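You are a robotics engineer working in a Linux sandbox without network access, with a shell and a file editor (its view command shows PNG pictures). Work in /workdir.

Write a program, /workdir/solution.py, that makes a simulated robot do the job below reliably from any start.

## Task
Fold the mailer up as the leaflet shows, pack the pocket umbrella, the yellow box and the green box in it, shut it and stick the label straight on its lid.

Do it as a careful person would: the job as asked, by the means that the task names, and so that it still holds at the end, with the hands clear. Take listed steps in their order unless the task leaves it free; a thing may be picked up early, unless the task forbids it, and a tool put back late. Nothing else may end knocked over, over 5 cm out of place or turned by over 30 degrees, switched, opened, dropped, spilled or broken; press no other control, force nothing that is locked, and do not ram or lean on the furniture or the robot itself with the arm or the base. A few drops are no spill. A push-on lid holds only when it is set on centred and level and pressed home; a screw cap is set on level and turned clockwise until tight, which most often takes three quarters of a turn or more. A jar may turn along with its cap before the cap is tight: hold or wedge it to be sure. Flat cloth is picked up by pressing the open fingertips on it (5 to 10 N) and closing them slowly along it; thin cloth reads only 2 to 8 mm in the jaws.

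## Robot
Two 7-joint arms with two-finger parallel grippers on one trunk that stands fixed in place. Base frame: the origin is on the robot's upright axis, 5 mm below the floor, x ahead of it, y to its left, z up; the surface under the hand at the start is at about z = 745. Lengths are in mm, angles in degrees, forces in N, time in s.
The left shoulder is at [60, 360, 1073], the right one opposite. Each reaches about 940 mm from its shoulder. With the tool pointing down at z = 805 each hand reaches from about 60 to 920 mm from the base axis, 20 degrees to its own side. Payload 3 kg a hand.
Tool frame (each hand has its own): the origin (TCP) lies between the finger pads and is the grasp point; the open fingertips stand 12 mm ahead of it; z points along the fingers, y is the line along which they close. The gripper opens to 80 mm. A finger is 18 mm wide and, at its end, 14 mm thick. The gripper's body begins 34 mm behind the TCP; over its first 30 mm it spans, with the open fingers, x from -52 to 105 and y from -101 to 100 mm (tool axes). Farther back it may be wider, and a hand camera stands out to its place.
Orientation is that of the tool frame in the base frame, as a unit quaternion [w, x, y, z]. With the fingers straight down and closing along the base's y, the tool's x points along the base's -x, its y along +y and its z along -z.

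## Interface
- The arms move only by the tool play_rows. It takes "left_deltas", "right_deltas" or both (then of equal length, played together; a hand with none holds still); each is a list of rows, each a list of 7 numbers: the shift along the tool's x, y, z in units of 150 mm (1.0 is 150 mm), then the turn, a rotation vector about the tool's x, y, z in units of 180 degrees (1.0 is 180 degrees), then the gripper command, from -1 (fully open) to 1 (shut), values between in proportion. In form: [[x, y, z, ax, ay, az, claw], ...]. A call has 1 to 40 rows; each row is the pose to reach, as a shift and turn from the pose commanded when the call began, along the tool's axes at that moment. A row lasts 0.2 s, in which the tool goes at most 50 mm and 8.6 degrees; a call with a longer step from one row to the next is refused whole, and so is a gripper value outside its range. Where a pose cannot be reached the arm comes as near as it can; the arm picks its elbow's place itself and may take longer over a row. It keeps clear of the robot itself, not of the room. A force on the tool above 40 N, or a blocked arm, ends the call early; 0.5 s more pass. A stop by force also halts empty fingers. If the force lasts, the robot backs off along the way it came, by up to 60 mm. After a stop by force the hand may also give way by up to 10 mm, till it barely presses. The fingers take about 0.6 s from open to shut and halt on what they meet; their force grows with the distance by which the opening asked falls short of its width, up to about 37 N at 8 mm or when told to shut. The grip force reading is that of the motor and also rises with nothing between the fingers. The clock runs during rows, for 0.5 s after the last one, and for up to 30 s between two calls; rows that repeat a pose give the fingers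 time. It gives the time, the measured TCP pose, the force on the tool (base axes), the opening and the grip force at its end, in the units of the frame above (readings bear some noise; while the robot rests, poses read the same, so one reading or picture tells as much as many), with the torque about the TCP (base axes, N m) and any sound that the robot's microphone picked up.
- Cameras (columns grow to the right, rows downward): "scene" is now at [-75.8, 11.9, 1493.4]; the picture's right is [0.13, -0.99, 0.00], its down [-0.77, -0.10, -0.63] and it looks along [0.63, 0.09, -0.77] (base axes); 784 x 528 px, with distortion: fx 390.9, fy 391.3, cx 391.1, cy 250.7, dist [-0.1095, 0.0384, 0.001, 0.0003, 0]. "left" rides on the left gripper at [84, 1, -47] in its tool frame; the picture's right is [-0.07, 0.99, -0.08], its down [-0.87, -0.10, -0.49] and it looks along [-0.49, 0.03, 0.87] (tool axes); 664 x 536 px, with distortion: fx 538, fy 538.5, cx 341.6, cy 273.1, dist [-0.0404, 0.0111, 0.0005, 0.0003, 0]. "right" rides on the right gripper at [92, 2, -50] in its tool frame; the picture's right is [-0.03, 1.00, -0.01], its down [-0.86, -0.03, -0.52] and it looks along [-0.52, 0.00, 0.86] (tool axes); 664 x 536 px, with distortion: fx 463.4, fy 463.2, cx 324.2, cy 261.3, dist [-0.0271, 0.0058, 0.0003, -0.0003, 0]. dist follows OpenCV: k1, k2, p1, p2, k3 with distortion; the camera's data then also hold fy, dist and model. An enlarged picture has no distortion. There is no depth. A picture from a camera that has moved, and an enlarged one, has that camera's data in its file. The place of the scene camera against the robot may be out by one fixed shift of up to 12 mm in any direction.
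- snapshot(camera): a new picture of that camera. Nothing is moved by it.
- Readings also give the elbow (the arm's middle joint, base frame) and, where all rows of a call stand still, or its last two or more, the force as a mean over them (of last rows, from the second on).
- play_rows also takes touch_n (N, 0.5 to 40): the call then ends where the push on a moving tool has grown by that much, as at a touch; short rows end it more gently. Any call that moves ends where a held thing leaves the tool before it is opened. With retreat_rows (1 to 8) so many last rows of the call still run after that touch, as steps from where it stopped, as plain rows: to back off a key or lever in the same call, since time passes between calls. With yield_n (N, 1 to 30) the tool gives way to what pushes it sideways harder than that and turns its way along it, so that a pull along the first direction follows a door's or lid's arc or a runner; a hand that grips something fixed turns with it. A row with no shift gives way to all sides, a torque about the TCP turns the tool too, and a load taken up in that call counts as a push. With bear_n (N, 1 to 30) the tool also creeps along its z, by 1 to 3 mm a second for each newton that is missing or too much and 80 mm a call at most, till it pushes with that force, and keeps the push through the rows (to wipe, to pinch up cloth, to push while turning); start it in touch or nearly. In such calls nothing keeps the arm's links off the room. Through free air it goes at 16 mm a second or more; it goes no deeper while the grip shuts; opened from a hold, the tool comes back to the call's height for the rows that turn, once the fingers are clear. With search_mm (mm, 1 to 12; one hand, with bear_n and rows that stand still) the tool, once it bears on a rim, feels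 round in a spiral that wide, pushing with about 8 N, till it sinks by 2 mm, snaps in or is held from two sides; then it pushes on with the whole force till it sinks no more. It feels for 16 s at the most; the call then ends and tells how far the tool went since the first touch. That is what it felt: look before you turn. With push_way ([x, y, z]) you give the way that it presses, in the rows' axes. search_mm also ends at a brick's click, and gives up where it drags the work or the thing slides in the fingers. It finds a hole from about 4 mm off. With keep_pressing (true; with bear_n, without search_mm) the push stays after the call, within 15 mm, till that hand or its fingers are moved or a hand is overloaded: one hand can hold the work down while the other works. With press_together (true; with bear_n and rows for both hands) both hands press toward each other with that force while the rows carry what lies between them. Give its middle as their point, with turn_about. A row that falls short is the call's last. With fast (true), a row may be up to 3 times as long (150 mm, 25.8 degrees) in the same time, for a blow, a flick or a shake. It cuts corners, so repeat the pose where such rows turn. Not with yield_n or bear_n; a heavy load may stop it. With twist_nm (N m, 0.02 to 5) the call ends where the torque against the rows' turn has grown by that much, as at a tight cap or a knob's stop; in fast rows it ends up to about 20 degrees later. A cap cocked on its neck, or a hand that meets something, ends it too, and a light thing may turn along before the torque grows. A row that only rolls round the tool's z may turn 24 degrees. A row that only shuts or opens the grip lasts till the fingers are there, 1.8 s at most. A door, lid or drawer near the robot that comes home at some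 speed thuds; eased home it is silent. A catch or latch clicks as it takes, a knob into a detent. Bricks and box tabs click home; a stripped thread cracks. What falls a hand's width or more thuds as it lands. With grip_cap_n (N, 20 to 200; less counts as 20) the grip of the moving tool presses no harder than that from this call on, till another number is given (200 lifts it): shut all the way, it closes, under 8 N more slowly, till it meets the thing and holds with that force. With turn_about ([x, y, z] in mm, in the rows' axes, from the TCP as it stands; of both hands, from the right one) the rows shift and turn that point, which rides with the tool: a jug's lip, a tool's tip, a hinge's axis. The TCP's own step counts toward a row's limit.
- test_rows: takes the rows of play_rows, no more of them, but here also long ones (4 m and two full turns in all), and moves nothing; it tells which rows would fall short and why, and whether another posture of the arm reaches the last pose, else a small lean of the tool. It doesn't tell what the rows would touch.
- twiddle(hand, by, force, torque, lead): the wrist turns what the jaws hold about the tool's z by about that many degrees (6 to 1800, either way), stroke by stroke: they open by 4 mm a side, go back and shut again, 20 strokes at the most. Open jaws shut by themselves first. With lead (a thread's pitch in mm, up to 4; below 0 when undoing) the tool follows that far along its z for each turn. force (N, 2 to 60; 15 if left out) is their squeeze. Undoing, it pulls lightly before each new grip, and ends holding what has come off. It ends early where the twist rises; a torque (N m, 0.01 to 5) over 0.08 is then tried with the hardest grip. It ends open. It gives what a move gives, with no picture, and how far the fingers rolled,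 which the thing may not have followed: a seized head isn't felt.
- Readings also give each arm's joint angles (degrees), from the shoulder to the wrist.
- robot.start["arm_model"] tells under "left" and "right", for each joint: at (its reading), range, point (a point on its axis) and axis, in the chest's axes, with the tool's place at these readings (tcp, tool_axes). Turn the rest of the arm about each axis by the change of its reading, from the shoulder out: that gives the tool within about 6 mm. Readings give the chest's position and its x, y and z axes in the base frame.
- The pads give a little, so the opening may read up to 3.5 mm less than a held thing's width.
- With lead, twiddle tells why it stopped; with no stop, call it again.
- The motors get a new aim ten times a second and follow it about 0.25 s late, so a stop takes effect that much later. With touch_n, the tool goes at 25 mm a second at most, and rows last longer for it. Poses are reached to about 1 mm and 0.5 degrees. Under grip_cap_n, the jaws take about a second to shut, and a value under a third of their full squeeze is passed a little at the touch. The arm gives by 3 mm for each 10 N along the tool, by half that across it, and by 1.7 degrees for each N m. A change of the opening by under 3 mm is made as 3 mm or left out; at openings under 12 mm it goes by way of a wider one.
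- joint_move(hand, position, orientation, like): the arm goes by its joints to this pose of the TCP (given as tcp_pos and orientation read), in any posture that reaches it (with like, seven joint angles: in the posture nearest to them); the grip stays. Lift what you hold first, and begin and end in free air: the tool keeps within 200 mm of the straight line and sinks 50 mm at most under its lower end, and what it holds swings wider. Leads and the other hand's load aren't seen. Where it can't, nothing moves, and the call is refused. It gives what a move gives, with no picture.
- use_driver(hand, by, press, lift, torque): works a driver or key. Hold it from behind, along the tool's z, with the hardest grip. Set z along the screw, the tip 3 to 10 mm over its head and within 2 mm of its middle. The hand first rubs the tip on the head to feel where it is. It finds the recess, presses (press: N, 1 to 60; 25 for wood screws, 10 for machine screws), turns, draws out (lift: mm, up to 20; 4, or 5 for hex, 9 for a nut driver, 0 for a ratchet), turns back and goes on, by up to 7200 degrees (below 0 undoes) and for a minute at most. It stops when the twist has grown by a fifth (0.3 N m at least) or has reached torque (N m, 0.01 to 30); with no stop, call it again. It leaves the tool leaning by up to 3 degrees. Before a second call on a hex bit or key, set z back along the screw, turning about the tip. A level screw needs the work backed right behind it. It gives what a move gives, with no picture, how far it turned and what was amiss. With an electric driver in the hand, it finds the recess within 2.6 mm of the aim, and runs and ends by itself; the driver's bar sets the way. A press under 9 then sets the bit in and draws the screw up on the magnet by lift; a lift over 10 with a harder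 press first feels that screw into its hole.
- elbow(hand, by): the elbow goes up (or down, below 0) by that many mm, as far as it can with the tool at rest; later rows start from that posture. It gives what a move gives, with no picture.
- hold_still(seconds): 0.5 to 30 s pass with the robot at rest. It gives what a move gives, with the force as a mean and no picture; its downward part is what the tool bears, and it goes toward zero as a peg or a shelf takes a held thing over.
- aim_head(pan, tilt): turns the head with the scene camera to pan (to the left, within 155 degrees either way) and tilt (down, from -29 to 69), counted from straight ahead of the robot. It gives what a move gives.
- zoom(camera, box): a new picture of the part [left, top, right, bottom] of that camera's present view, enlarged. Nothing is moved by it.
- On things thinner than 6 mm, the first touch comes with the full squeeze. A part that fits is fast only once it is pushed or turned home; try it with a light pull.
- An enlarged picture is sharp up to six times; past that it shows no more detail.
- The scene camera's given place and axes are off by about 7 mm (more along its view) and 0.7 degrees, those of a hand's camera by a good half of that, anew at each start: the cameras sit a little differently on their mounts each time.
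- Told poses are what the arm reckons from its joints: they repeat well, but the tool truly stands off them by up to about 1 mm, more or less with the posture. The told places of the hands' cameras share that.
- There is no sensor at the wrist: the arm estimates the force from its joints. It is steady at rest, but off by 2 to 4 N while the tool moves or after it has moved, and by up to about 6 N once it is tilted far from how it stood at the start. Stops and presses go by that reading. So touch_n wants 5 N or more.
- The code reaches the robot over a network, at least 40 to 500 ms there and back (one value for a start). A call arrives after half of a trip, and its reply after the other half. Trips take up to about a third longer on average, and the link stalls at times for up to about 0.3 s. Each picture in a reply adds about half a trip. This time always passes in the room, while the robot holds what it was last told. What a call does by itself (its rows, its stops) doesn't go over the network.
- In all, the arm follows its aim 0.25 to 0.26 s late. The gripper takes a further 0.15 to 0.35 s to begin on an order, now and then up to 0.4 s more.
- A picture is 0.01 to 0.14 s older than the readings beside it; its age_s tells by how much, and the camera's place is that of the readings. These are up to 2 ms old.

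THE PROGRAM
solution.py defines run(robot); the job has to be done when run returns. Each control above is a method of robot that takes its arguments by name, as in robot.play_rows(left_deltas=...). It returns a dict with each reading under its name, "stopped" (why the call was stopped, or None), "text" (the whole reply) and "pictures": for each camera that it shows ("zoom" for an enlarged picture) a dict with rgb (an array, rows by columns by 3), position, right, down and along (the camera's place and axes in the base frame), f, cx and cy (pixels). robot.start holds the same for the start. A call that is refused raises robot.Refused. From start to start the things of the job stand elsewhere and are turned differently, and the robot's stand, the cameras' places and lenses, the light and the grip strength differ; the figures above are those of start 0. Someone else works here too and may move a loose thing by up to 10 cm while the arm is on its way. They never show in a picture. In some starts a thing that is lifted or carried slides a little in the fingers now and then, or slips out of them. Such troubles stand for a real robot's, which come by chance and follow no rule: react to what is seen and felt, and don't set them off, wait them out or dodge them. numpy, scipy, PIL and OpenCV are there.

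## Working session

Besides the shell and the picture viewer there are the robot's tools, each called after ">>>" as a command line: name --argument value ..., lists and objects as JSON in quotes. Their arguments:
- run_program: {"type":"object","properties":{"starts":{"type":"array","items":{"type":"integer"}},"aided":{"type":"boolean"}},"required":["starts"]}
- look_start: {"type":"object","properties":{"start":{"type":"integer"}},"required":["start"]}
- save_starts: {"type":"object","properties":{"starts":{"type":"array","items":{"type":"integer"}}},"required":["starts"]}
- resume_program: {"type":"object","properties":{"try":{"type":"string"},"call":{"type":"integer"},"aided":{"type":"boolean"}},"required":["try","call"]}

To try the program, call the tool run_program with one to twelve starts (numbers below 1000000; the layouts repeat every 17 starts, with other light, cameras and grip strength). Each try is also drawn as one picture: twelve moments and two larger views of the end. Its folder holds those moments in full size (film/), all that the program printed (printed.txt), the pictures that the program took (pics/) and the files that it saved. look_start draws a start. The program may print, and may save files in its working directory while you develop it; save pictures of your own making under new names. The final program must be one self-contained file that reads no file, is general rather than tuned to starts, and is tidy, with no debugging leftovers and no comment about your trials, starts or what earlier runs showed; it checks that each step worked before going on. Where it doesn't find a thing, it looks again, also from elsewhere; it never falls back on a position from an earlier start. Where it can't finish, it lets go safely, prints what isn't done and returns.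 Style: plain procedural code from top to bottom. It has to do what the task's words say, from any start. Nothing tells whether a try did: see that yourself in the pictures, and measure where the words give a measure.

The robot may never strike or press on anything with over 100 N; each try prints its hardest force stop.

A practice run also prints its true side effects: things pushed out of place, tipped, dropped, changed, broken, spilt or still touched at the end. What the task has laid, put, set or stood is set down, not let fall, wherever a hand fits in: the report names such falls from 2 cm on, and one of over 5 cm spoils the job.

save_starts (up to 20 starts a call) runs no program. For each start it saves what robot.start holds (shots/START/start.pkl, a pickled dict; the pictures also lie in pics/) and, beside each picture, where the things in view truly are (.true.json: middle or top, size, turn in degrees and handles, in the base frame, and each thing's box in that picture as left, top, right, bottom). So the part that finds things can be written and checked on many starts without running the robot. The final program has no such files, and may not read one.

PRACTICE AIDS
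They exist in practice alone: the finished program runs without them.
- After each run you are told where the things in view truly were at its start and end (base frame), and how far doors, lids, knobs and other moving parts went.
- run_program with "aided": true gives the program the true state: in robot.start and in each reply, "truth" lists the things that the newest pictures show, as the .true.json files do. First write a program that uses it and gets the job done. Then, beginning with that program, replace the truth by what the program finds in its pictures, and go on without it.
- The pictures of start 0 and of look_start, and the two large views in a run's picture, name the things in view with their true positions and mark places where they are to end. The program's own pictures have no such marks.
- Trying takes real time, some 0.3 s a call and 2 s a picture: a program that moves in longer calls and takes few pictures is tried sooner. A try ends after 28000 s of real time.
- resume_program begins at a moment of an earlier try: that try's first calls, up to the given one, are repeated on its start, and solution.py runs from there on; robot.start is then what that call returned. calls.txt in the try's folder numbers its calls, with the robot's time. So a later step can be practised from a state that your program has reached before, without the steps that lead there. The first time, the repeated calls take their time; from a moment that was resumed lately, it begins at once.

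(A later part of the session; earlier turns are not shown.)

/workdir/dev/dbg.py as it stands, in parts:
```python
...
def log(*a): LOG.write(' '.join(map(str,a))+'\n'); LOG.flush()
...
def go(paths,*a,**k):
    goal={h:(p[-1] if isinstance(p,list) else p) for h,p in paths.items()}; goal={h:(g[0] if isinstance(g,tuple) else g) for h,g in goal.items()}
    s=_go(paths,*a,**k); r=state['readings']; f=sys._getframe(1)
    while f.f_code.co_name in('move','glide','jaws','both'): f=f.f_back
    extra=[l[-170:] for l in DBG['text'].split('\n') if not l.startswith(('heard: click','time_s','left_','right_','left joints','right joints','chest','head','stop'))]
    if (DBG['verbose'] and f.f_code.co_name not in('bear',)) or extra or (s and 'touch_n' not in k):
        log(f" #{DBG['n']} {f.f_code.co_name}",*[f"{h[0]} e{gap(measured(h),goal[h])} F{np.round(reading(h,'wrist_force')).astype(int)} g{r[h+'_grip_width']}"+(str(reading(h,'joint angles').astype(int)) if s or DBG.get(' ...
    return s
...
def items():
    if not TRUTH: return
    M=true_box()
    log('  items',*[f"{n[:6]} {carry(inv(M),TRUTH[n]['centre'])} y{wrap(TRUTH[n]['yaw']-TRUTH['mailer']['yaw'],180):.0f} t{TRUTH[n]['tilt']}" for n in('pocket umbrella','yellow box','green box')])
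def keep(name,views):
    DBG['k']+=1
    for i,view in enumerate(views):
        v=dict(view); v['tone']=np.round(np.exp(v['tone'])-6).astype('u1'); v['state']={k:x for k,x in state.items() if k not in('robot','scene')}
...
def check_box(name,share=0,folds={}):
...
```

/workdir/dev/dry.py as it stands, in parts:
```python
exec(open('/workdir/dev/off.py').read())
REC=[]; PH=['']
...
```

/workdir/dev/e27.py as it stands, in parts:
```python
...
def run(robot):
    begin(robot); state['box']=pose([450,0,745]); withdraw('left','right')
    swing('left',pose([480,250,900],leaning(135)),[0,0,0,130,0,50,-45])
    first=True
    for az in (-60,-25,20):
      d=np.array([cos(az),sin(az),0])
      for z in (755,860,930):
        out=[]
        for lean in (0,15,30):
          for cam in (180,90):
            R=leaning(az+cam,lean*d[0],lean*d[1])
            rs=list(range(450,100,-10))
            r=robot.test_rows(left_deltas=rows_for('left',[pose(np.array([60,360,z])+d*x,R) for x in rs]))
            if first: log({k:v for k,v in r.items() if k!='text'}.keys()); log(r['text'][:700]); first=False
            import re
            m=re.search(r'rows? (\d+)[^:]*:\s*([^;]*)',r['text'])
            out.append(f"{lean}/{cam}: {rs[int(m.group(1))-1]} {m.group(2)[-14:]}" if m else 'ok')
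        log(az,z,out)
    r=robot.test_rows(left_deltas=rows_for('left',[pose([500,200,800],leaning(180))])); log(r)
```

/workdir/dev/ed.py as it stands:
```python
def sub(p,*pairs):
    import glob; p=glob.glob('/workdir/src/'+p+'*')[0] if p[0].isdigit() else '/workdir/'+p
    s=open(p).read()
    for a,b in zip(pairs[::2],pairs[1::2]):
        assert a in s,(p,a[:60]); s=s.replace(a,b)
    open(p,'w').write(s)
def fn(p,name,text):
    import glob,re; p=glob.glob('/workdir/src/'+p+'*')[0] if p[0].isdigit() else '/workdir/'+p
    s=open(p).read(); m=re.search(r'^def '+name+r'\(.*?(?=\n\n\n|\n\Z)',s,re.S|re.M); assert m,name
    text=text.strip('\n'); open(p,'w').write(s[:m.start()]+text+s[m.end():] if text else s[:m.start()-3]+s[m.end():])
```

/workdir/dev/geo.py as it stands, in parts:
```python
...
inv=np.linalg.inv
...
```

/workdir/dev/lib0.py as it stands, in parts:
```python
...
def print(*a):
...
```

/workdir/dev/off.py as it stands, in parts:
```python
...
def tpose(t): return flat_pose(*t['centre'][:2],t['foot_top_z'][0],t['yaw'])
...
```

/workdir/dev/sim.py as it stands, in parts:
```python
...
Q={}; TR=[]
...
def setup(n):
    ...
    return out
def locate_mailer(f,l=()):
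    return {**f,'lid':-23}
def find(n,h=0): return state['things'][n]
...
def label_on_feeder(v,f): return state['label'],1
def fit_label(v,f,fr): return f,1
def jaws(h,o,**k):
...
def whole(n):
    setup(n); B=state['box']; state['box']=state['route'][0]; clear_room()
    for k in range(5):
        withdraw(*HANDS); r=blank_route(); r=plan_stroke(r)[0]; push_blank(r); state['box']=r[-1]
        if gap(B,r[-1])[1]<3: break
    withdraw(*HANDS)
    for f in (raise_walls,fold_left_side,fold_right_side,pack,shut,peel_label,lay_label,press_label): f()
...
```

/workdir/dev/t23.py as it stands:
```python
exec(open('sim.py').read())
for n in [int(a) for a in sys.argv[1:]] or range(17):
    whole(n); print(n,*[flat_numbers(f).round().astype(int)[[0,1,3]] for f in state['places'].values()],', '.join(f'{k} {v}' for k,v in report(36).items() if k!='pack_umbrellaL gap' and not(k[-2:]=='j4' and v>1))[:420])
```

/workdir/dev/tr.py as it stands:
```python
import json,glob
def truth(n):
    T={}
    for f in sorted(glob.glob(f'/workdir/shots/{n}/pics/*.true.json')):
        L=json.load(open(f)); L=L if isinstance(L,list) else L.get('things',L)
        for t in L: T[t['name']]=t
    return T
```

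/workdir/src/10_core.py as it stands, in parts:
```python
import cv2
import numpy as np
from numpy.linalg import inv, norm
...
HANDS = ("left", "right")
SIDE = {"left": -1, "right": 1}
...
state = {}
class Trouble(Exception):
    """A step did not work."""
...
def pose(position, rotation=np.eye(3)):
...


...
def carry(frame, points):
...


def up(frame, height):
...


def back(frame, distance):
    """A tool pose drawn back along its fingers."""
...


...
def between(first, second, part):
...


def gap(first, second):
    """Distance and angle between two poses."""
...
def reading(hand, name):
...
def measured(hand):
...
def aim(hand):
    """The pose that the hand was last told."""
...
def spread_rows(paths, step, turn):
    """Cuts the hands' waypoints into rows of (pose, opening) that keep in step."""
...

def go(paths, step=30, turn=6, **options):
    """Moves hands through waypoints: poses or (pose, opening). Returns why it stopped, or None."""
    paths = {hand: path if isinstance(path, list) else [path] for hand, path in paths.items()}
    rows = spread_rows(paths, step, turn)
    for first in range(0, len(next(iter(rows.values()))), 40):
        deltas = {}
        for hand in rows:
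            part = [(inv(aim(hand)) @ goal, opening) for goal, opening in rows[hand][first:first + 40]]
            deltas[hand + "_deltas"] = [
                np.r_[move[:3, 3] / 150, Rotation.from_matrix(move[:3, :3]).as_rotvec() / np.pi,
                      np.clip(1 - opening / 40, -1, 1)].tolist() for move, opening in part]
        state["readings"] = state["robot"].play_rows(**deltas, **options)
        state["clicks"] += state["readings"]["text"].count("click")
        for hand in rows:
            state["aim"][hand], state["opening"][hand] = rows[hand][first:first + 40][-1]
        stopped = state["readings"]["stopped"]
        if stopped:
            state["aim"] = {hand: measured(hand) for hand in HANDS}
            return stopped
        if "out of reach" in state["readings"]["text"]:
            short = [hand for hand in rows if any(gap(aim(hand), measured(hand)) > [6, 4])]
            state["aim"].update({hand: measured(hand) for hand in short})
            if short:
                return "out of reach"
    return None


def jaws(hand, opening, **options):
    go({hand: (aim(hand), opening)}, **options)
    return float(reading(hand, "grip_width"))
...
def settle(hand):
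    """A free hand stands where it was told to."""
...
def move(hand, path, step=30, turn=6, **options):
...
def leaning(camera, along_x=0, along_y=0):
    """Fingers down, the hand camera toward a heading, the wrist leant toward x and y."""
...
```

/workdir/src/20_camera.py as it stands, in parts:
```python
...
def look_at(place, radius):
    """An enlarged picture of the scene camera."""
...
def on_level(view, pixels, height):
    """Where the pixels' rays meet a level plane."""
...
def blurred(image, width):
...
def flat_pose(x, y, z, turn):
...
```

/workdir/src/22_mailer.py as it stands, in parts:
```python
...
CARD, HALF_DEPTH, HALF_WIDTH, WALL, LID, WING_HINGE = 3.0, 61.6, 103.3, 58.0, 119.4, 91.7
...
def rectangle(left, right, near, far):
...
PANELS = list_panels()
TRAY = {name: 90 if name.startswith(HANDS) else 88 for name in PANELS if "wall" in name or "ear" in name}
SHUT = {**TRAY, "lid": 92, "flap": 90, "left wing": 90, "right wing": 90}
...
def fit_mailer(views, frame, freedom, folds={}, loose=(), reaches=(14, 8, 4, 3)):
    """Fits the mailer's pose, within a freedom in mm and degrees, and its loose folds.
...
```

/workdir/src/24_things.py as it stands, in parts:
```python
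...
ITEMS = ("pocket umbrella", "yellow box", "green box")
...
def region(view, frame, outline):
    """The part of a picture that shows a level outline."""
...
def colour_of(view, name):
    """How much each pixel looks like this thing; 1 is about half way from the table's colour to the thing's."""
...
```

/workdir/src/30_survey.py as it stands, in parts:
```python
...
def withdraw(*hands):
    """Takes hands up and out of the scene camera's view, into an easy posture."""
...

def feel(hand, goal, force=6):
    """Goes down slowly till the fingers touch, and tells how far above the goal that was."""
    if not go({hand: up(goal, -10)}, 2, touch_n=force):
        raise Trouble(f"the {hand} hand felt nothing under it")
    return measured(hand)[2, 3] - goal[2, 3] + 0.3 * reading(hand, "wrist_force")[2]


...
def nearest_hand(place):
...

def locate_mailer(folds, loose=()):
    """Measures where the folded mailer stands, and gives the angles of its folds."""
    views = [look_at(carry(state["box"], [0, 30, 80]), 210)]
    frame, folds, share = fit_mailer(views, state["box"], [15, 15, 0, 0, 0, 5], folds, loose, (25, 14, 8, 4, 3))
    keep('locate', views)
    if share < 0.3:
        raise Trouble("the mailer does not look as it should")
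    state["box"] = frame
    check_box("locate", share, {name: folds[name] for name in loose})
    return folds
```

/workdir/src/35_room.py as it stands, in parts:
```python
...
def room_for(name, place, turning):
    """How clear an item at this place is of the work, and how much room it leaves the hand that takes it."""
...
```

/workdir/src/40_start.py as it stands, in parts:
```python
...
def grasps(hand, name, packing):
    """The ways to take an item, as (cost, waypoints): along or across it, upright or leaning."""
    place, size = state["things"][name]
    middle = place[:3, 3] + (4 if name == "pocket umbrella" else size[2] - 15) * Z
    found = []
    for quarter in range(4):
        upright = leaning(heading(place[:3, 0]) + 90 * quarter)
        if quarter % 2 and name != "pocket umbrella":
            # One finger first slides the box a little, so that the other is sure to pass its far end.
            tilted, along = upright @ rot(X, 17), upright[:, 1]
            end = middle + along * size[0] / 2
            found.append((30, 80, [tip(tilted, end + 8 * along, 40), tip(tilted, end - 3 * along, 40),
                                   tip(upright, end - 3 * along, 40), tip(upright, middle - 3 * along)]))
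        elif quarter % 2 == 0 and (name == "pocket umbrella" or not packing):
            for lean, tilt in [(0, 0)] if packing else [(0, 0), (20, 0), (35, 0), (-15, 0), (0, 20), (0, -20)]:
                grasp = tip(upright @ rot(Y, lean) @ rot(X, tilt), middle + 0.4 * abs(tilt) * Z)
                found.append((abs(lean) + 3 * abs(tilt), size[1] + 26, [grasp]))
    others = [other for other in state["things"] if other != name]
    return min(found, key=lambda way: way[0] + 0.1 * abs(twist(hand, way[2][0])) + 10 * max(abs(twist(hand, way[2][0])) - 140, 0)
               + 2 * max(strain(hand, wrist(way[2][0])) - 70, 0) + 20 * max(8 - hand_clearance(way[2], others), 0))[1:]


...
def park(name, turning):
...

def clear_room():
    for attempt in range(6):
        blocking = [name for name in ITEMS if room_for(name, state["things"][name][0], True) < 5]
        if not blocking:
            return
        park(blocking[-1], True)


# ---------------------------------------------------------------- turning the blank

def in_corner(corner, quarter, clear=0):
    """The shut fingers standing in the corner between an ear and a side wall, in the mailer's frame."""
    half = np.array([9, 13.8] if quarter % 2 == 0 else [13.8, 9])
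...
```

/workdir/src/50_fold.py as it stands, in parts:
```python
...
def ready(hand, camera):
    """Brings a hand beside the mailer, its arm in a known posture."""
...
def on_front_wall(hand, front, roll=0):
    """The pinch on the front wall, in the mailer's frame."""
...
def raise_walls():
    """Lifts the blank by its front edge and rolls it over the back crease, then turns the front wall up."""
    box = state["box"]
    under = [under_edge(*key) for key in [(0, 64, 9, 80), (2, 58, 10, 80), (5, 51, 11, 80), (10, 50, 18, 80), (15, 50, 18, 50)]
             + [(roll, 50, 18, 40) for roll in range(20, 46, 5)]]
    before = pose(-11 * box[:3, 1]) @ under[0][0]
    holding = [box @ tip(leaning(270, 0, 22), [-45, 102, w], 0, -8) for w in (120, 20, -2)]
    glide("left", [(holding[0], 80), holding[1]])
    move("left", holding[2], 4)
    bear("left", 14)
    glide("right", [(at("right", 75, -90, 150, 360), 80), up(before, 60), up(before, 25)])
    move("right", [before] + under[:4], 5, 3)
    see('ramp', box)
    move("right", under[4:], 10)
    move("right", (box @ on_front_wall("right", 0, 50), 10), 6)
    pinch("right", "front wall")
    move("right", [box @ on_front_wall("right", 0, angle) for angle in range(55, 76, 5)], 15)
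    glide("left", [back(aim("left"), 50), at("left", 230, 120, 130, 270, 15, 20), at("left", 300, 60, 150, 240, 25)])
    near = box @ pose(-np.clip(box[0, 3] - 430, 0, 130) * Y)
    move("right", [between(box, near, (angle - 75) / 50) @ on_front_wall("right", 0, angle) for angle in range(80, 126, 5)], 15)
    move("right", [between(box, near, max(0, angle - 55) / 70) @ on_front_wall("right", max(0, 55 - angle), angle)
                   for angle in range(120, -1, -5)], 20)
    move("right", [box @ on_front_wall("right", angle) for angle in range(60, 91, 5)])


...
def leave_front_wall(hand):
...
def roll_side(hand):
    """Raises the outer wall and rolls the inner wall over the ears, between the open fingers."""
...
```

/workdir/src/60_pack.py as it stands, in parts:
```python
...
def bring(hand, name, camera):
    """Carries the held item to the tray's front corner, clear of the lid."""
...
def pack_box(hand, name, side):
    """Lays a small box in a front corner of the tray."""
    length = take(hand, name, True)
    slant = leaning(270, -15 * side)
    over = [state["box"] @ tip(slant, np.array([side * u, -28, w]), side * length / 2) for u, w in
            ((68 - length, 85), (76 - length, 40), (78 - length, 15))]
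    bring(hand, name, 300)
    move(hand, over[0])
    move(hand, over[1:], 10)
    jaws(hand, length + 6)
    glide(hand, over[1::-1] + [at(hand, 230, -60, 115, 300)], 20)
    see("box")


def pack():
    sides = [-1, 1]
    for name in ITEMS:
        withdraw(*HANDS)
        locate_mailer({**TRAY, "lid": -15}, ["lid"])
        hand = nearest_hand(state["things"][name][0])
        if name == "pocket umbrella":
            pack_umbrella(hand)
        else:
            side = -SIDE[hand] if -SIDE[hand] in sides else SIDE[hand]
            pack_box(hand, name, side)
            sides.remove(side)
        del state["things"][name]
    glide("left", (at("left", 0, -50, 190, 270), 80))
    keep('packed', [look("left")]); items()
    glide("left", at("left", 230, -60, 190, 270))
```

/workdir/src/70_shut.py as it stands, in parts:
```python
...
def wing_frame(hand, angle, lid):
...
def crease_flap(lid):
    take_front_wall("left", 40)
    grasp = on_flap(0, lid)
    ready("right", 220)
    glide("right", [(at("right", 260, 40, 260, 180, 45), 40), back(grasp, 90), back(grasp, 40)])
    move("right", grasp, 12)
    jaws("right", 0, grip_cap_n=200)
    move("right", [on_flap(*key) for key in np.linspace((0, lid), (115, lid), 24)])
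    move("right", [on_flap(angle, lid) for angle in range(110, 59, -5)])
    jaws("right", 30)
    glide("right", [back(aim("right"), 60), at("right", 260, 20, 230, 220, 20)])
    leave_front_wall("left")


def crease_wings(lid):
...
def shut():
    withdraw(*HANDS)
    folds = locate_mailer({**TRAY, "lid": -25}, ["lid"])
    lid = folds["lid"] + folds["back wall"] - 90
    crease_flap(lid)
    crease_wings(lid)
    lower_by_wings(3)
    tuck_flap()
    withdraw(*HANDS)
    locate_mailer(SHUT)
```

```bash
cd /workdir; W=260 dev/lg
```

```text
/workdir/runs/097_start1
#30 cal [ 444.  -82. -106.] 0 err [-0.4  1.   0.7 -0.6]
[39 survey] [53 clear_room] #57 blank [ 444.  -82. -106.] 0.87 err [-0.4  1.2  0.7 -0.6]
#69 blank [454.  66. -99.] 0.81 err [ 0.3  1.5  0.7 -0.3]
[69 turn_blank] [82 raise_walls] #119 pic 01straddle f=87.9 beL=81.2 H1L=28.2 beR=84.5 ('at', [2, 0, 0], 1)
[139 fold_left_side] [171 fold_right_side]   items pocket [-14.5  26.3  16. ] y0 t0 yellow [ 45.5 -27.8  14. ] y-1 t0 green  [-47.4 -25.2  15. ] y-1 t0
[242 pack] #279 pic 07fork wL=57.6 lid=3.6 wR=62.4 flap=55.0 ('at', [1, 2, 3], 0)
#281 pic 08lower wL=87.8 wR=87.8 ('at', [2, -7, 0], 0)
#287 pic 10tuck b=91.3 wL=87.9 lid=54.0 wR=87.9 flap=115.8 ('at', [1, 1, 0], 0)
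#289 pic 11tuck b=91.3 wL=88.4 lid=73.1 wR=88.4 flap=101.4 ('at', [0, 2, 0], 0)
#294 pic 12press b=91.1 wL=88.9 lid=91.1 flap=88.4 ('at', [0, 1, 1], 0)
[302 shut] #308 label on box [336. 129.  75. -11.] 0 [815.0, 817.0] 0.6 err [ 0.1 -1.7  3.  -0.1]
[313 peel_label] #318 label on box [21.  3. 92. -1.] 42 [810.0, 856.0]
[328 lay_label] #329 label on box [25.  2. 59. -1.] 2 [798.0, 802.0] 1.0 err [ 0.2  1.2  1.7 -1.1]
#359 label on box [25.  3. 59. -1.] 2 [798.0, 802.0]
[361 press_label] 
/workdir/runs/097_start2
#32 cal [541. -31. 104.] 0 err [ 1.1 -0.1  0.4  0.7]
[41 survey] #73 pocket err [-7.2 -0.2] 0.3 [-2.8 -5.2 -0.3]
[83 clear_room] #88 blank [541. -31. 104.] 0.9 err [ 1.1 -0.1  0.4  0.6]
#101 blank [ 517.   57. -179.] 0.94 err [ 1.5 -1.2  0.4  0.3]
#114 blank [415.  71. -91.] 0.9 err [ 0.2 -1.3  0.4  0.7]
[114 turn_blank] [129 raise_walls] #166 pic 02straddle f=88.0 beL=86.1 H1L=30.2 ('at', [2, 2, 0], 0)
[187 fold_left_side] [219 fold_right_side] #231 pocket err [-7.6 -0.6] 0.7 [-2.6 -5.4 -0.2]
  items pocket [-6.5 26.1 16. ] y-1 t0 yellow [ 48.5 -28.9  14. ] y1 t0 green  [-42.6 -32.3  14. ] y0 t0
[288 pack] #325 pic 09fork wL=58.7 lid=3.7 wR=61.5 flap=56.1 ('at', [1, 3, 1], 0)
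#327 pic 10lower wL=87.8 wR=87.8 ('at', [0, -5, 0], 0)
#333 pic 12tuck b=91.3 wL=87.9 lid=54.9 wR=87.9 flap=115.0 ('at', [2, 2, 0], 0)
#335 pic 13tuck b=91.3 wL=88.5 lid=73.7 wR=88.5 flap=101.1 ('at', [1, 2, 0], 0)
#340 pic 14press b=91.0 wL=88.9 lid=91.2 flap=88.3 ('at', [1, 1, 0], 0)
[348 shut] #354 label on box [385.3  -5.2  75.   34. ] 0 [821.0, 823.0] 0.8 err [ 0.1 -0.   1.5  0.4]
[359 peel_label] #364 label on box [19. -1. 92. -0.] 42 [816.0, 862.0]
[374 lay_label] #375 label on box [24.1  0.7 59.   1. ] 2 [804.0, 808.0] 1.0 err [-1.  -1.1  1.4 -0.9]
#405 label on box [24.1  0.7 59.   1. ] 2 [804.0, 808.0]
[407 press_label] 
/workdir/runs/097_start4
#32 cal [504. 141. -97.] 0 err [-0.5  0.4  0.6 -0.1]
[41 survey] #73 pocket err [-1.3 -2.4] -1.0 [-2.3 -8.1 -0.2]
[83 clear_room] #88 blank [504. 141. -97.] 0.97 err [-0.5  0.4  0.6 -0. ]
#100 blank [445.  78. -87.] 0.95 err [-1.3 -0.1  0.6 -0.3]
#112 blank [426.  70. -90.] 0.83 err [-1.7 -0.8  0.6 -0.7]
#124 blank [422.  74. -91.] 0.93 err [-1.3 -0.9  0.6 -0.7]
[124 turn_blank] [142 raise_walls] #179 pic 02straddle f=87.9 beL=81.8 H1L=23.6 feR=91.8 ('at', [3, 0, 0], 0)
[199 fold_left_side] [231 fold_right_side]  #250 bring l e[147.2  56.5] F[0 0 0] g11.8[-17  23  11 135 -13  22 -28] stopped in row 17 (left hand): the held thing left 
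EXC Trouble('the left arm stopped: stopped in row 17 (left hand): the held thing left the tool; the commanded pose is now the measured one') [('run', 1585), ('steps', 1569), ('pack', 1265), ('pack_umbrella', 1231), ('bring', 1224), ('move', 197)]
#251 pic 04exc  ('at', [2, 1, 0], 1)
/workdir/runs/097_start5
#30 cal [592.  94. 141.] 0 err [0.7 0.4 0.5 0.2]
[39 survey] [81 clear_room] #86 blank [593.  94. 141.] 0.93 err [0.4 0.2 0.5 0.2]
#98 blank [514. 105. 180.] 0.9 err [ 0.  -0.5  0.5 -0.3]
#111 blank [513.  70. -90.] 0.91 err [ 0.1  0.5  0.5 -0.2]
[111 turn_blank] [128 raise_walls] #165 pic 01straddle b=78.0 f=87.7 H1L=30.6 feR=87.5 ('at', [3, 2, 0], 0)
 #174 roll_side l e[3.1 0.6] F[ 0 -1  0] g28.1[ 56  31 -21 130  35  21   5] stopped in row 6 (left hand): the held thing left  
EXC Trouble('the left arm stopped: stopped in row 6 (left hand): the held thing left the tool; the commanded pose is now the measured one') [('run', 1585), ('steps', 1569), ('fold_left_side', 1197), ('roll_side', 1154), ('move', 197)]
#175 pic 02exc b=79.8 f=82.7 H3L=106.7 feR=79.1 ('at', [-5, 2, 1], 0)
```

```bash
cd /workdir
python3 - <<'E'
exec(open('/workdir/dev/ed.py').read())
sub('50','''    move("right", [between(box, near, (angle - 75) / 50) @ on_front_wall("right", 0, angle) for angle in range(80, 126, 5)], 15)
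''','''    move("right", [near @ pose((angle - 125) / 5 * Y) @ on_front_wall("right", 0, angle) for angle in range(80, 126, 5)], 15)
''')
sub('10','import cv2\n','import re\n\nimport cv2\n')
fn('10','go','''def go(paths, step=30, turn=6, **options):
    """Moves hands through waypoints: poses or (pose, opening). Returns why it stopped, or None."""
    rows = spread_rows({hand: path if isinstance(path, list) else [path] for hand, path in paths.items()}, step, turn)
    while any(rows.values()):
        deltas = {}
        for hand in rows:
            moves = [(inv(aim(hand)) @ goal, opening) for goal, opening in rows[hand][:40]]
            deltas[hand + "_deltas"] = [
                np.r_[move[:3, 3] / 150, Rotation.from_matrix(move[:3, :3]).as_rotvec() / np.pi,
                      np.clip(1 - opening / 40, -1, 1)].tolist() for move, opening in moves]
        reply = state["readings"] = state["robot"].play_rows(**deltas, **options)
        state["clicks"] += reply["text"].count("click")
        stop_row = re.search(r"row (\\d+)", reply["stopped"] or "")
        played = int(stop_row[1]) if stop_row else 40
        for hand in rows:
            state["aim"][hand], state["opening"][hand] = rows[hand][:played][-1]
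            rows[hand] = rows[hand][played:]
        if reply["stopped"]:
            state["aim"] = {hand: measured(hand) for hand in HANDS}
            # Card that slides out from between open fingers ends a call as well, and does no harm.
            if "held thing left" not in reply["stopped"] or not all(state["opening"][hand] for hand in rows):
                return reply["stopped"]
        elif "out of reach" in reply["text"]:
            short = [hand for hand in rows if any(gap(aim(hand), measured(hand)) > [6, 4])]
            state["aim"].update({hand: measured(hand) for hand in short})
            if short:
                return "out of reach"
    return None
''')
sub('40','middle + 0.4 * abs(tilt) * Z)','middle + 0.4 * abs(tilt) * Z + 10 * packing * upright[:, 0])','size[1] + 26, [grasp]','min(size[1] + 34, 80), [grasp]')
E
cat > dev/t27.py <<'E'
exec(open('off.py').read())
import glob
for f in sorted(glob.glob('/workdir/runs/09[4-9]*/*locate0.view')):
    v,r,T=pickle.load(open(f,'rb')); state.update(v['state']); v['tone']=np.log(v['tone'].astype(np.float32)+6)
    M=tpose(T['mailer']); m=region(v,up(M,59),rectangle(-93,93,-58,58)); out=[]
    for n in ITEMS:
        c=colour_of(v,n)[m]; out.append(f"{n[:3]}{int(norm(np.array(T[n]['centre'])-M[:3,3])<80)} "+' '.join(f'{100*np.mean(c>l):3.0f}' for l in(1,1.3,1.6,2)))
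    red,green,blue=np.moveaxis(blurred(v['tone'],.8)-state['tint']['scene'],2,0)
    print(f[14:-12],*out,f'{100*np.mean((blue-red)[m]>.35):.0f}',sep=' | ')
E
cd dev; python3 t27.py
```

```text
094_start0/04 | poc0   2   0   0   0 | yel0   0   0   0   0 | gre0   0   0   0   0 | 0
094_start0/08 | poc1  45  33  29  25 | yel0   0   0   0   0 | gre0   0   0   0   0 | 25
094_start0/10 | poc1  43  31  28  23 | yel1   8   7   7   5 | gre0   0   0   0   0 | 24
094_start0/13 | poc1  50  33  29  24 | yel1   8   7   6   5 | gre1   8   7   7   6 | 28
094_start0/17 | poc1  51  42  33  27 | yel1  10  10   9   6 | gre1   9   9   8   7 | 27
095_start0/01 | poc1  50  33  29  24 | yel1   8   7   6   5 | gre1   8   7   7   6 | 27
096_start0/01 | poc1  50  33  29  25 | yel1   8   7   6   5 | gre1   8   7   7   6 | 28
096_start0/04 | poc1  18  17  16  14 | yel1   5   4   3   1 | gre1   6   5   5   2 | 0
096_start0/11 | poc1   1   0   0   0 | yel1   0   0   0   0 | gre1   0   0   0   0 | 0
097_start1/02 | poc0   2   0   0   0 | yel0   0   0   0   0 | gre0   0   0   0   0 | 0
097_start1/03 | poc1  45  35  31  28 | yel0   0   0   0   0 | gre0   0   0   0   0 | 25
097_start1/04 | poc1  45  35  31  28 | yel1   6   3   0   0 | gre0   0   0   0   0 | 25
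097_start1/06 | poc1  47  35  31  28 | yel1   6   3   0   0 | gre1   7   6   1   0 | 25
097_start1/09 | poc1  18  17  15  13 | yel1   6   4   0   0 | gre1   2   0   0   0 | 0
097_start1/13 | poc1   1   0   0   0 | yel1   0   0   0   0 | gre1   0   0   0   0 | 0
097_start2/03 | poc0   3   0   0   0 | yel0   0   0   0   0 | gre0   0   0   0   0 | 0
097_start2/05 | poc1  47  36  31  26 | yel0   0   0   0   0 | gre0   0   0   0   0 | 25
097_start2/06 | poc1  46  35  31  26 | yel1   6   6   5   4 | gre0   0   0   0   0 | 25
097_start2/08 | poc1  52  39  33  27 | yel1   6   6   5   4 | gre1   5   5   4   1 | 25
097_start2/11 | poc1  14  14  13  10 | yel1   5   5   4   4 | gre1   5   4   3   1 | 0
097_start2/15 | poc1   1   0   0   0 | yel1   0   0   0   0 | gre1   0   0   0   0 | 0
097_start4/03 | poc0   1   0   0   0 | yel0   0   0   0   0 | gre0   0   0   0   0 | 0
```

```bash
cd /workdir; cat > dev/t28.py <<'E'
exec(open('off.py').read())
import glob
for f in sorted(glob.glob('/workdir/runs/09[0-9]*/*straddle0.view')):
    v,r,T=pickle.load(open(f,'rb')); state.update(v['state']); v['tone']=np.log(v['tone'].astype(np.float32)+6)
    out=[]
    for b in (88,78,50):
        F={'front wall':88,'back wall':b,'left outer wall':28,**{n:84 for n in PANELS if 'ear' in n}}
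        M,F,s=fit_mailer([v],state['box'],[0]*6,F,['back wall'],(14,8,4)); out.append(f"{F['back wall']:.1f} {s:.2f}")
    print(f[14:-14],out)
E
cd dev; python3 t28.py; cd ..; python3 - <<'E'
from PIL import Image
import glob
fs=sorted(glob.glob('/workdir/runs/09[37]*/*straddle0.png'))
W=Image.new('RGB',(1500,670))
for i,f in enumerate(fs): W.paste(Image.open(f).resize((500,335)),(i%3*500,i//3*335))
W.save('/workdir/pics/v.png')
E
```

```text
090_start0/03 ['79.9 0.04', '79.9 0.04', '58.1 0.02']
090_start1/02 ['90.4 0.17', '84.3 0.15', '39.1 0.15']
093_start0/02 ['82.4 0.03', '82.4 0.03', '29.6 0.04']
093_start1/01 ['82.7 0.05', '82.7 0.05', '24.6 0.06']
094_start0/01 ['97.3 0.23', '81.4 0.27', '27.7 0.25']
097_start1/01 ['90.9 0.15', '91.1 0.14', '39.8 0.15']
097_start2/02 ['84.9 0.31', '76.0 0.32', '52.3 0.32']
097_start4/02 ['85.4 0.30', '76.2 0.34', '26.7 0.30']
097_start5/01 ['87.6 0.01', '75.6 0.03', '44.6 0.01']
```

View /workdir/pics/v.png

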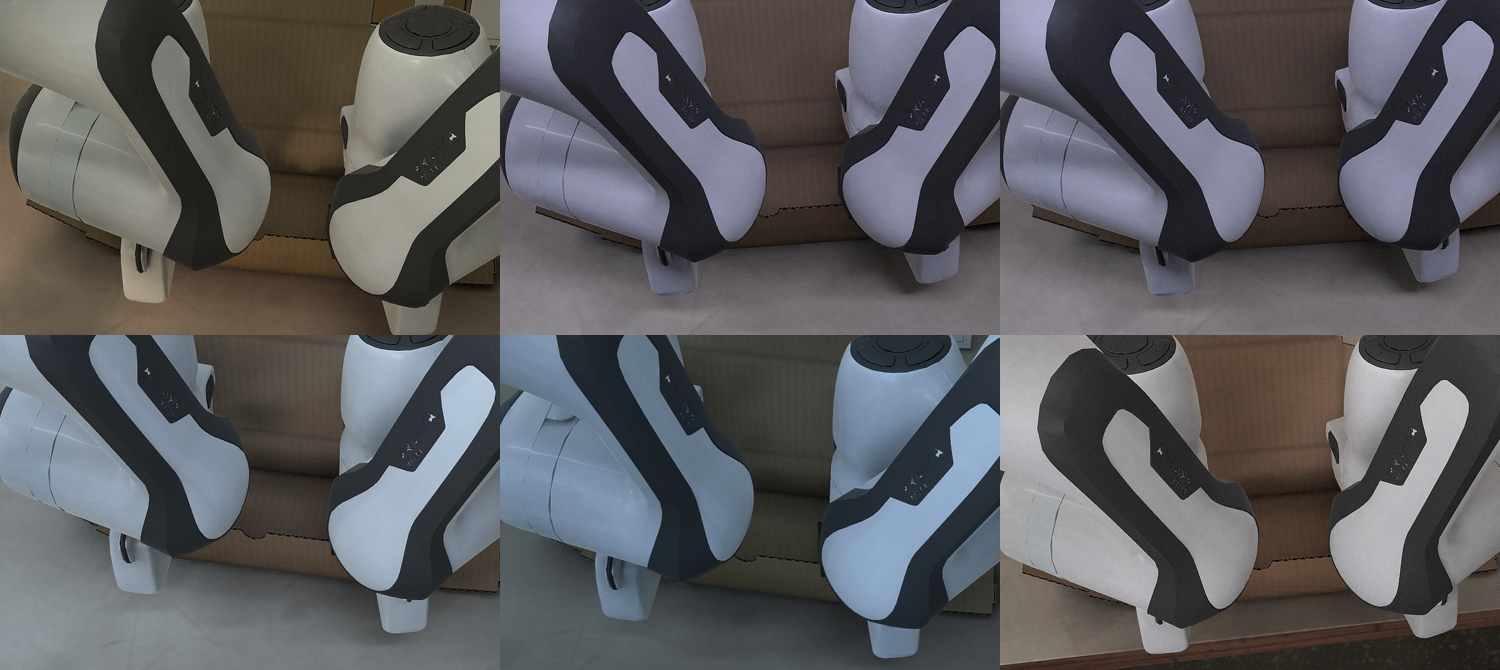

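```bash
cd /workdir; cat > dev/t28.py <<'E'
exec(open('off.py').read())
import glob
for f in sorted(glob.glob('/workdir/runs/09[0-9]*/*straddle0.view')+glob.glob('/workdir/runs/1*/*straddle0.view')):
    v,r,T=pickle.load(open(f,'rb')); state.update(v['state'],readings=r)
    P=inv(state['box'])@back(measured('right'),34); R=measured('right')[:3,:3]
    F=reading('right','wrist_force')@R; Q=reading('right','wrist_torque')@R
    print(f[14:-14],T.get('mailer back wall',{}).get('now'),carry(P,[0,-88,0]),carry(P,[0,-30,0])[2].round(1),F,Q.round(2).tolist(),round(1000*Q[0]/F[2]))
E
cd dev; python3 t28.py
```

```text
090_start0/03 46.9 [89.4 25.  54.4] 55.5 [  4.4  -1.6 -14.6] [0.41, -0.25, 0.02] -28
090_start1/02 41.1 [88.7 25.3 53.5] 55.1 [  4.    1.1 -15.8] [0.42, -0.53, -0.09] -26
093_start0/02 81.0 [98.1 25.7 55.4] 56.2 [  2.2   0.2 -15.7] [0.99, -0.01, 0.07] -63
093_start1/01 40.2 [98.5 26.7 56.1] 56.0 [  3.8   1.6 -16.9] [1.11, -0.38, 0.27] -66
094_start0/01 88.7 [98.4 27.5 54.9] 55.7 [  3.2   0.1 -12.7] [1.01, -0.29, 0.04] -80
097_start1/01 41.8 [98.3 26.8 55. ] 55.8 [  3.6   2.2 -15.7] [0.82, -0.42, 0.31] -52
097_start2/02 89.5 [98.3 28.3 55.2] 56.2 [  2.6  -0.2 -12.9] [0.69, -0.38, 0.06] -54
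097_start4/02 89.4 [98.1 27.5 54.3] 55.4 [  0.7  -1.4 -11.9] [0.51, -0.07, 0.0] -43
097_start5/01 78.0 [99.1 26.3 56.6] 56.4 [  4.3   1.9 -18.1] [1.22, 0.01, 0.31] -67
```

```bash
cd /workdir; python3 - <<'E'
exec(open('/workdir/dev/ed.py').read())
sub('30','''def feel(hand''','''def let_go():
    """Sets down what the hands carry, opens them and takes them clear."""
    for hand in HANDS:
        width = reading(hand, "grip_width")
        settle(hand)
        if state["opening"][hand] == 0 and width > 20:
            go({hand: up(aim(hand), state["table"][2, 3] + 16 - aim(hand)[2, 3])}, 4, touch_n=8)
        jaws(hand, min(width + 15, 80))
        go({hand: back(aim(hand), 70)}, 15)
    withdraw(*HANDS)


def feel(hand''')
fn('30','locate_mailer','''def locate_mailer(folds, loose=()):
    """Measures where the folded mailer stands. Gives the angles of its folds and the items that show in it."""
    view = look_at(carry(state["box"], [0, 30, 80]), 210)
    frame, folds, share = fit_mailer([view], state["box"], [15, 15, 0, 0, 0, 5], folds, loose, (25, 14, 8, 4, 3))
    keep('locate', [view])
    if share < 0.3:
        raise Trouble("the mailer does not look as it should")
    state["box"] = frame
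    check_box("locate", share, {name: folds[name] for name in loose})
    return folds, contents(view)
''')
sub('24','def fit_label(','''def contents(view):
    """The items that show in the tray's opening, each with how far to the right it lies."""
    rim = up(state["box"], WALL)
    opening, found = region(view, rim, rectangle(-93, 93, -58, 58)), {}
    for name, level, share in zip(ITEMS, (1.3, 0.9, 0.9), (0.12, 0.02, 0.02)):
        pixels = np.argwhere(opening & (colour_of(view, name) > level))[:, ::-1]
        if len(pixels) > share * opening.sum():
            found[name] = carry(inv(rim), on_level(view, pixels.mean(0), rim[2, 3]))[0, 0]
    return found


def fit_label(''')
fn('60','pack','''def pack():
    for attempt in range(9):
        withdraw(*HANDS)
        inside = locate_mailer({**TRAY, "lid": -15}, ["lid"])[1]
        for name in inside:
            state["things"].pop(name, None)
        missing = [name for name in ITEMS if name in state["things"]]
        if not missing:
            items()
            return
        name = missing[0]
        hand = nearest_hand(find(name)[0])
        taken = [np.sign(inside[other]) for other in ITEMS[1:] if other in inside]
        try:
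            if name == "pocket umbrella":
                pack_umbrella(hand)
            else:
                pack_box(hand, name, -(taken + [SIDE[hand]])[0])
        except Trouble as trouble:
            print(f"Trying again: {trouble}.")
            let_go()
    raise Trouble(f"the {name} could not be packed")
''')
sub('60','''    move(hand, over[1:], 10)
''','''    go({hand: over[1:]}, 5, touch_n=15)
''')
fn('40','clear_room','''def clear_room():
    for attempt in range(8):
        blocking = [name for name in ITEMS if room_for(name, state["things"][name][0], True) < 5]
        if not blocking:
            return
        try:
            park(blocking[-1], True)
        except Trouble as trouble:
            print(f"Trying again: {trouble}.")
            let_go()
            find(blocking[-1])
''')
sub('50','''    leave_front_wall("left")
    roll_side("left")''','''    leave_front_wall("left")
    keep('upright', [look_at(carry(state["box"], [0, 40, 130]), 190)])
    roll_side("left")''')
sub('70','''{**TRAY, "lid": -25}, ["lid"])''','''{**TRAY, "lid": -25}, ["lid"])[0]''','''    locate_mailer(SHUT)''','''    if locate_mailer(SHUT)[1]:
        raise Trouble("the lid did not stay shut")''')
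s=open('/workdir/dev/sim.py').read()
s=s.replace("    return {**f,'lid':-23}","""    return {**f,'lid':-23},({} if f is SHUT else dict(IN))
IN={}; _pu,_pb=pack_umbrella,pack_box
def pack_umbrella(h): _pu(h); IN['pocket umbrella']=0
def pack_box(h,n,s): _pb(h,n,s); IN[n]=s""").replace("    setup(n); B=","    IN.clear(); setup(n); B=")
open('/workdir/dev/sim.py','w').write(s)
E
cat >> dev/dbg.py <<'E'
def print(*a): log('PRINT',*[str(x)[:110] for x in a])
E
cd dev; (python3 t23.py 0 1 2 3 4 5 6 7 > /tmp/a.txt 2>&1 &) ; python3 t23.py 8 9 10 11 12 13 14 15 16; sleep 3; cat /tmp/a.txt
```

```text
8 [518   6 -90] [519  -4 -90] takeR rj6 1, bringR rj6 1, bringR rerr -33, pack_boxR rj6 1, pack_boxR rerr -90, crease_wingsLR lj5 1, crease_wingsLR lerr -48, crease_wingsLR gap -4, crease_wingsLR rj5 1, crease_wingsLR rerr -45, crease_wingsLR hgap 7, crease_wingsLR rj6 1
9 [544 163 -90] [ 483   94 -100] crease_flapR rj5 1, crease_wingsLR lj5 1, crease_wingsLR gap 3, crease_wingsLR hgap -34, crease_wingsLR rj5 1, crease_wingsLR rerr -104, crease_wingsLR rj6 2
10 [526  38 -85] [522  -2 -90] takeR rj4 1, takeR rerr -6, parkR rj4 1, crease_wingsLR lj5 1, crease_wingsLR lerr -52, crease_wingsLR gap -3, crease_wingsLR rj6 3, crease_wingsLR rj5 1, crease_wingsLR rerr -50, crease_wingsLR hgap 9, peel_labelR rj4 1, peel_labelR rerr -6, lay_labelR rj4 1, lay_labelR rerr -5
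11 [ 493  209 -105] [497 159 -90] push_blankLR lj4 1, push_blankLR lj6 1, withdrawLR lj6 1, withdrawLR lj5 1, withdrawLR lerr -90, fold_earsL gap 30, fold_earsR rj6 1, fold_earsR rj5 1, fold_earsR rerr -97, fold_earsR gap 17, bringL lj4 1, bringL lerr -3, pack_boxL lj1 1, crease_wingsLR lj5 1, crease_wingsLR gap 0, crease_wingsLR hgap -31, crease_wingsLR rj6 2, crease_wingsLR rj5 1, crease_wingsLR rerr -113
12 [523  45 -90] [521  -5 -90] crease_wingsLR lj6 5, crease_wingsLR lj5 1, crease_wingsLR lerr -53, crease_wingsLR gap -4, crease_wingsLR rj6 4, crease_wingsLR rj5 1, crease_wingsLR rerr -49, crease_wingsLR hgap 9
13 [573   5 -90] [573  -5 -90] crease_wingsLR lj6 1, crease_wingsLR lj5 1, crease_wingsLR lerr -61, crease_wingsLR gap -9, crease_wingsLR rj6 1, crease_wingsLR rj5 1, crease_wingsLR rerr -57
14 [518  57 -95] [524  -4 -90] crease_wingsLR lj6 5, crease_wingsLR lj5 1, crease_wingsLR lerr -53, crease_wingsLR gap -4, crease_wingsLR rj6 3, crease_wingsLR rj5 1, crease_wingsLR rerr -50, crease_wingsLR hgap 9
15 [517   2 -90] [517   2 -90] crease_wingsLR lj5 1, crease_wingsLR lerr -46, crease_wingsLR gap -4, crease_wingsLR rj5 1, crease_wingsLR rerr -47, crease_wingsLR hgap 8
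16 [510  46 -90] [513  16 -90] crease_wingsLR lj5 1, crease_wingsLR lerr -40, crease_wingsLR gap -1, crease_wingsLR lj6 1, crease_wingsLR rj5 1, crease_wingsLR rerr -53
0 [526  54 -85] [503  26 -90] crease_wingsLR lj5 1, crease_wingsLR gap 1, crease_wingsLR lerr -37, crease_wingsLR rj5 1, crease_wingsLR rj6 2, crease_wingsLR rerr -58
1 [519  29 -90] [516   9 -90] crease_wingsLR lj5 1, crease_wingsLR lerr -45, crease_wingsLR gap -2, crease_wingsLR rj6 4, crease_wingsLR rj5 1, crease_wingsLR rerr -52
2 [ 514   38 -100] [525   8 -90] crease_wingsLR lj6 1, crease_wingsLR lj5 1, crease_wingsLR lerr -48, crease_wingsLR gap -3, crease_wingsLR rj6 2, crease_wingsLR rj5 1, crease_wingsLR rerr -54
3 [529  79 -90] [521  58 -90] push_blankLR lj4 1, withdrawLR lj4 1, crease_wingsLR lj5 1, crease_wingsLR gap 7, crease_wingsLR hgap -1, crease_wingsLR lerr -26, crease_wingsLR rj6 2, crease_wingsLR rj5 1, crease_wingsLR rerr -73
4 [518 100 -95] [518  80 -90] crease_wingsLR lj5 1, crease_wingsLR gap 12, crease_wingsLR hgap -8, crease_wingsLR lerr -18, crease_wingsLR lj6 1, crease_wingsLR rj6 1, crease_wingsLR rj5 1, crease_wingsLR rerr -82
5 [518   0 -90] [518   0 -90] crease_wingsLR lj5 1, crease_wingsLR lerr -47, crease_wingsLR gap -4, crease_wingsLR rj5 1, crease_wingsLR rerr -47, crease_wingsLR hgap 8
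6 [522  48 -90] [517   7 -90] crease_wingsLR lj6 1, crease_wingsLR lj5 1, crease_wingsLR lerr -48, crease_wingsLR gap -2, crease_wingsLR rj6 2, crease_wingsLR rj5 1, crease_wingsLR rerr -53
7 [524  24 -90] [524   4 -90] crease_wingsLR lj5 1, crease_wingsLR lerr -49, crease_wingsLR gap -3, crease_wingsLR rj6 2, crease_wingsLR rj5 1, crease_wingsLR rerr -53
```

```bash
cd /workdir/dev; cat > t29.py <<'E'
exec(open('sim.py').read())
setup(1); print(np.array(G.AM['right']['range']).astype(int).tolist())
def ow(hand,angle,lid,lean):
    side = SIDE[hand]; return wing_frame(hand, angle, lid) @ pose([side * 44, 0, 66], leaning(270 + side * 90, side * lean))
for lean in (52,40):
  for M in((520,0,-90),(573,0,-90),(497,159,-90)):
    state['box']=flat_pose(*M[:2],745,M[2])
    for h in HANDS[M[1]<50:]:
        ready(h,360); o=[]
        for k in((0,4),(0,-19),(119,-19),(47,-19),(60,3)):
            go({h:ow(h,*k,lean)}); o.append(str(Q[h][4:].astype(int)))
        print(lean,M,h[0],*o)
E
python3 t29.py
```

```text
[[-164, 164], [-99, 99], [-164, 164], [6, 174], [-164, 164], [-33, 179], [-209, 119]]
52 (520, 0, -90) r [  77   47 -143] [  61   62 -114] [163 -32 -96] [ 113  -13 -141] [ 163   30 -142]
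52 (573, 0, -90) r [  68   44 -137] [  53   62 -108] [44 36 37] [ 89  20 -96] [ 163   24 -156]
52 (497, 159, -90) l [  66   59 -149] [  52   72 -122] [ 163  -27 -105] [  89   32 -111] [ 147   34 -164]
52 (497, 159, -90) r [  85   31 -139] [  64   48 -106] [163 -32 -87] [ 149  -10 -157] [ 162   16 -113]
40 (520, 0, -90) r [  67   36 -132] [  48   58 -105] [22 35 49] [ 59  16 -69] [ 163    8 -159]
40 (573, 0, -90) r [  57   35 -125] [ 41  60 -99] [18 37 49] [ 49  19 -62] [ 153    6 -152]
40 (497, 159, -90) l [  60   47 -142] [  42   66 -115] [24 20 34] [ 60  25 -85] [ 143   15 -160]
40 (497, 159, -90) r [  67   21 -120] [ 49  47 -93] [21 50 62] [ 50  10 -46] [ 47 -32 -35]
```

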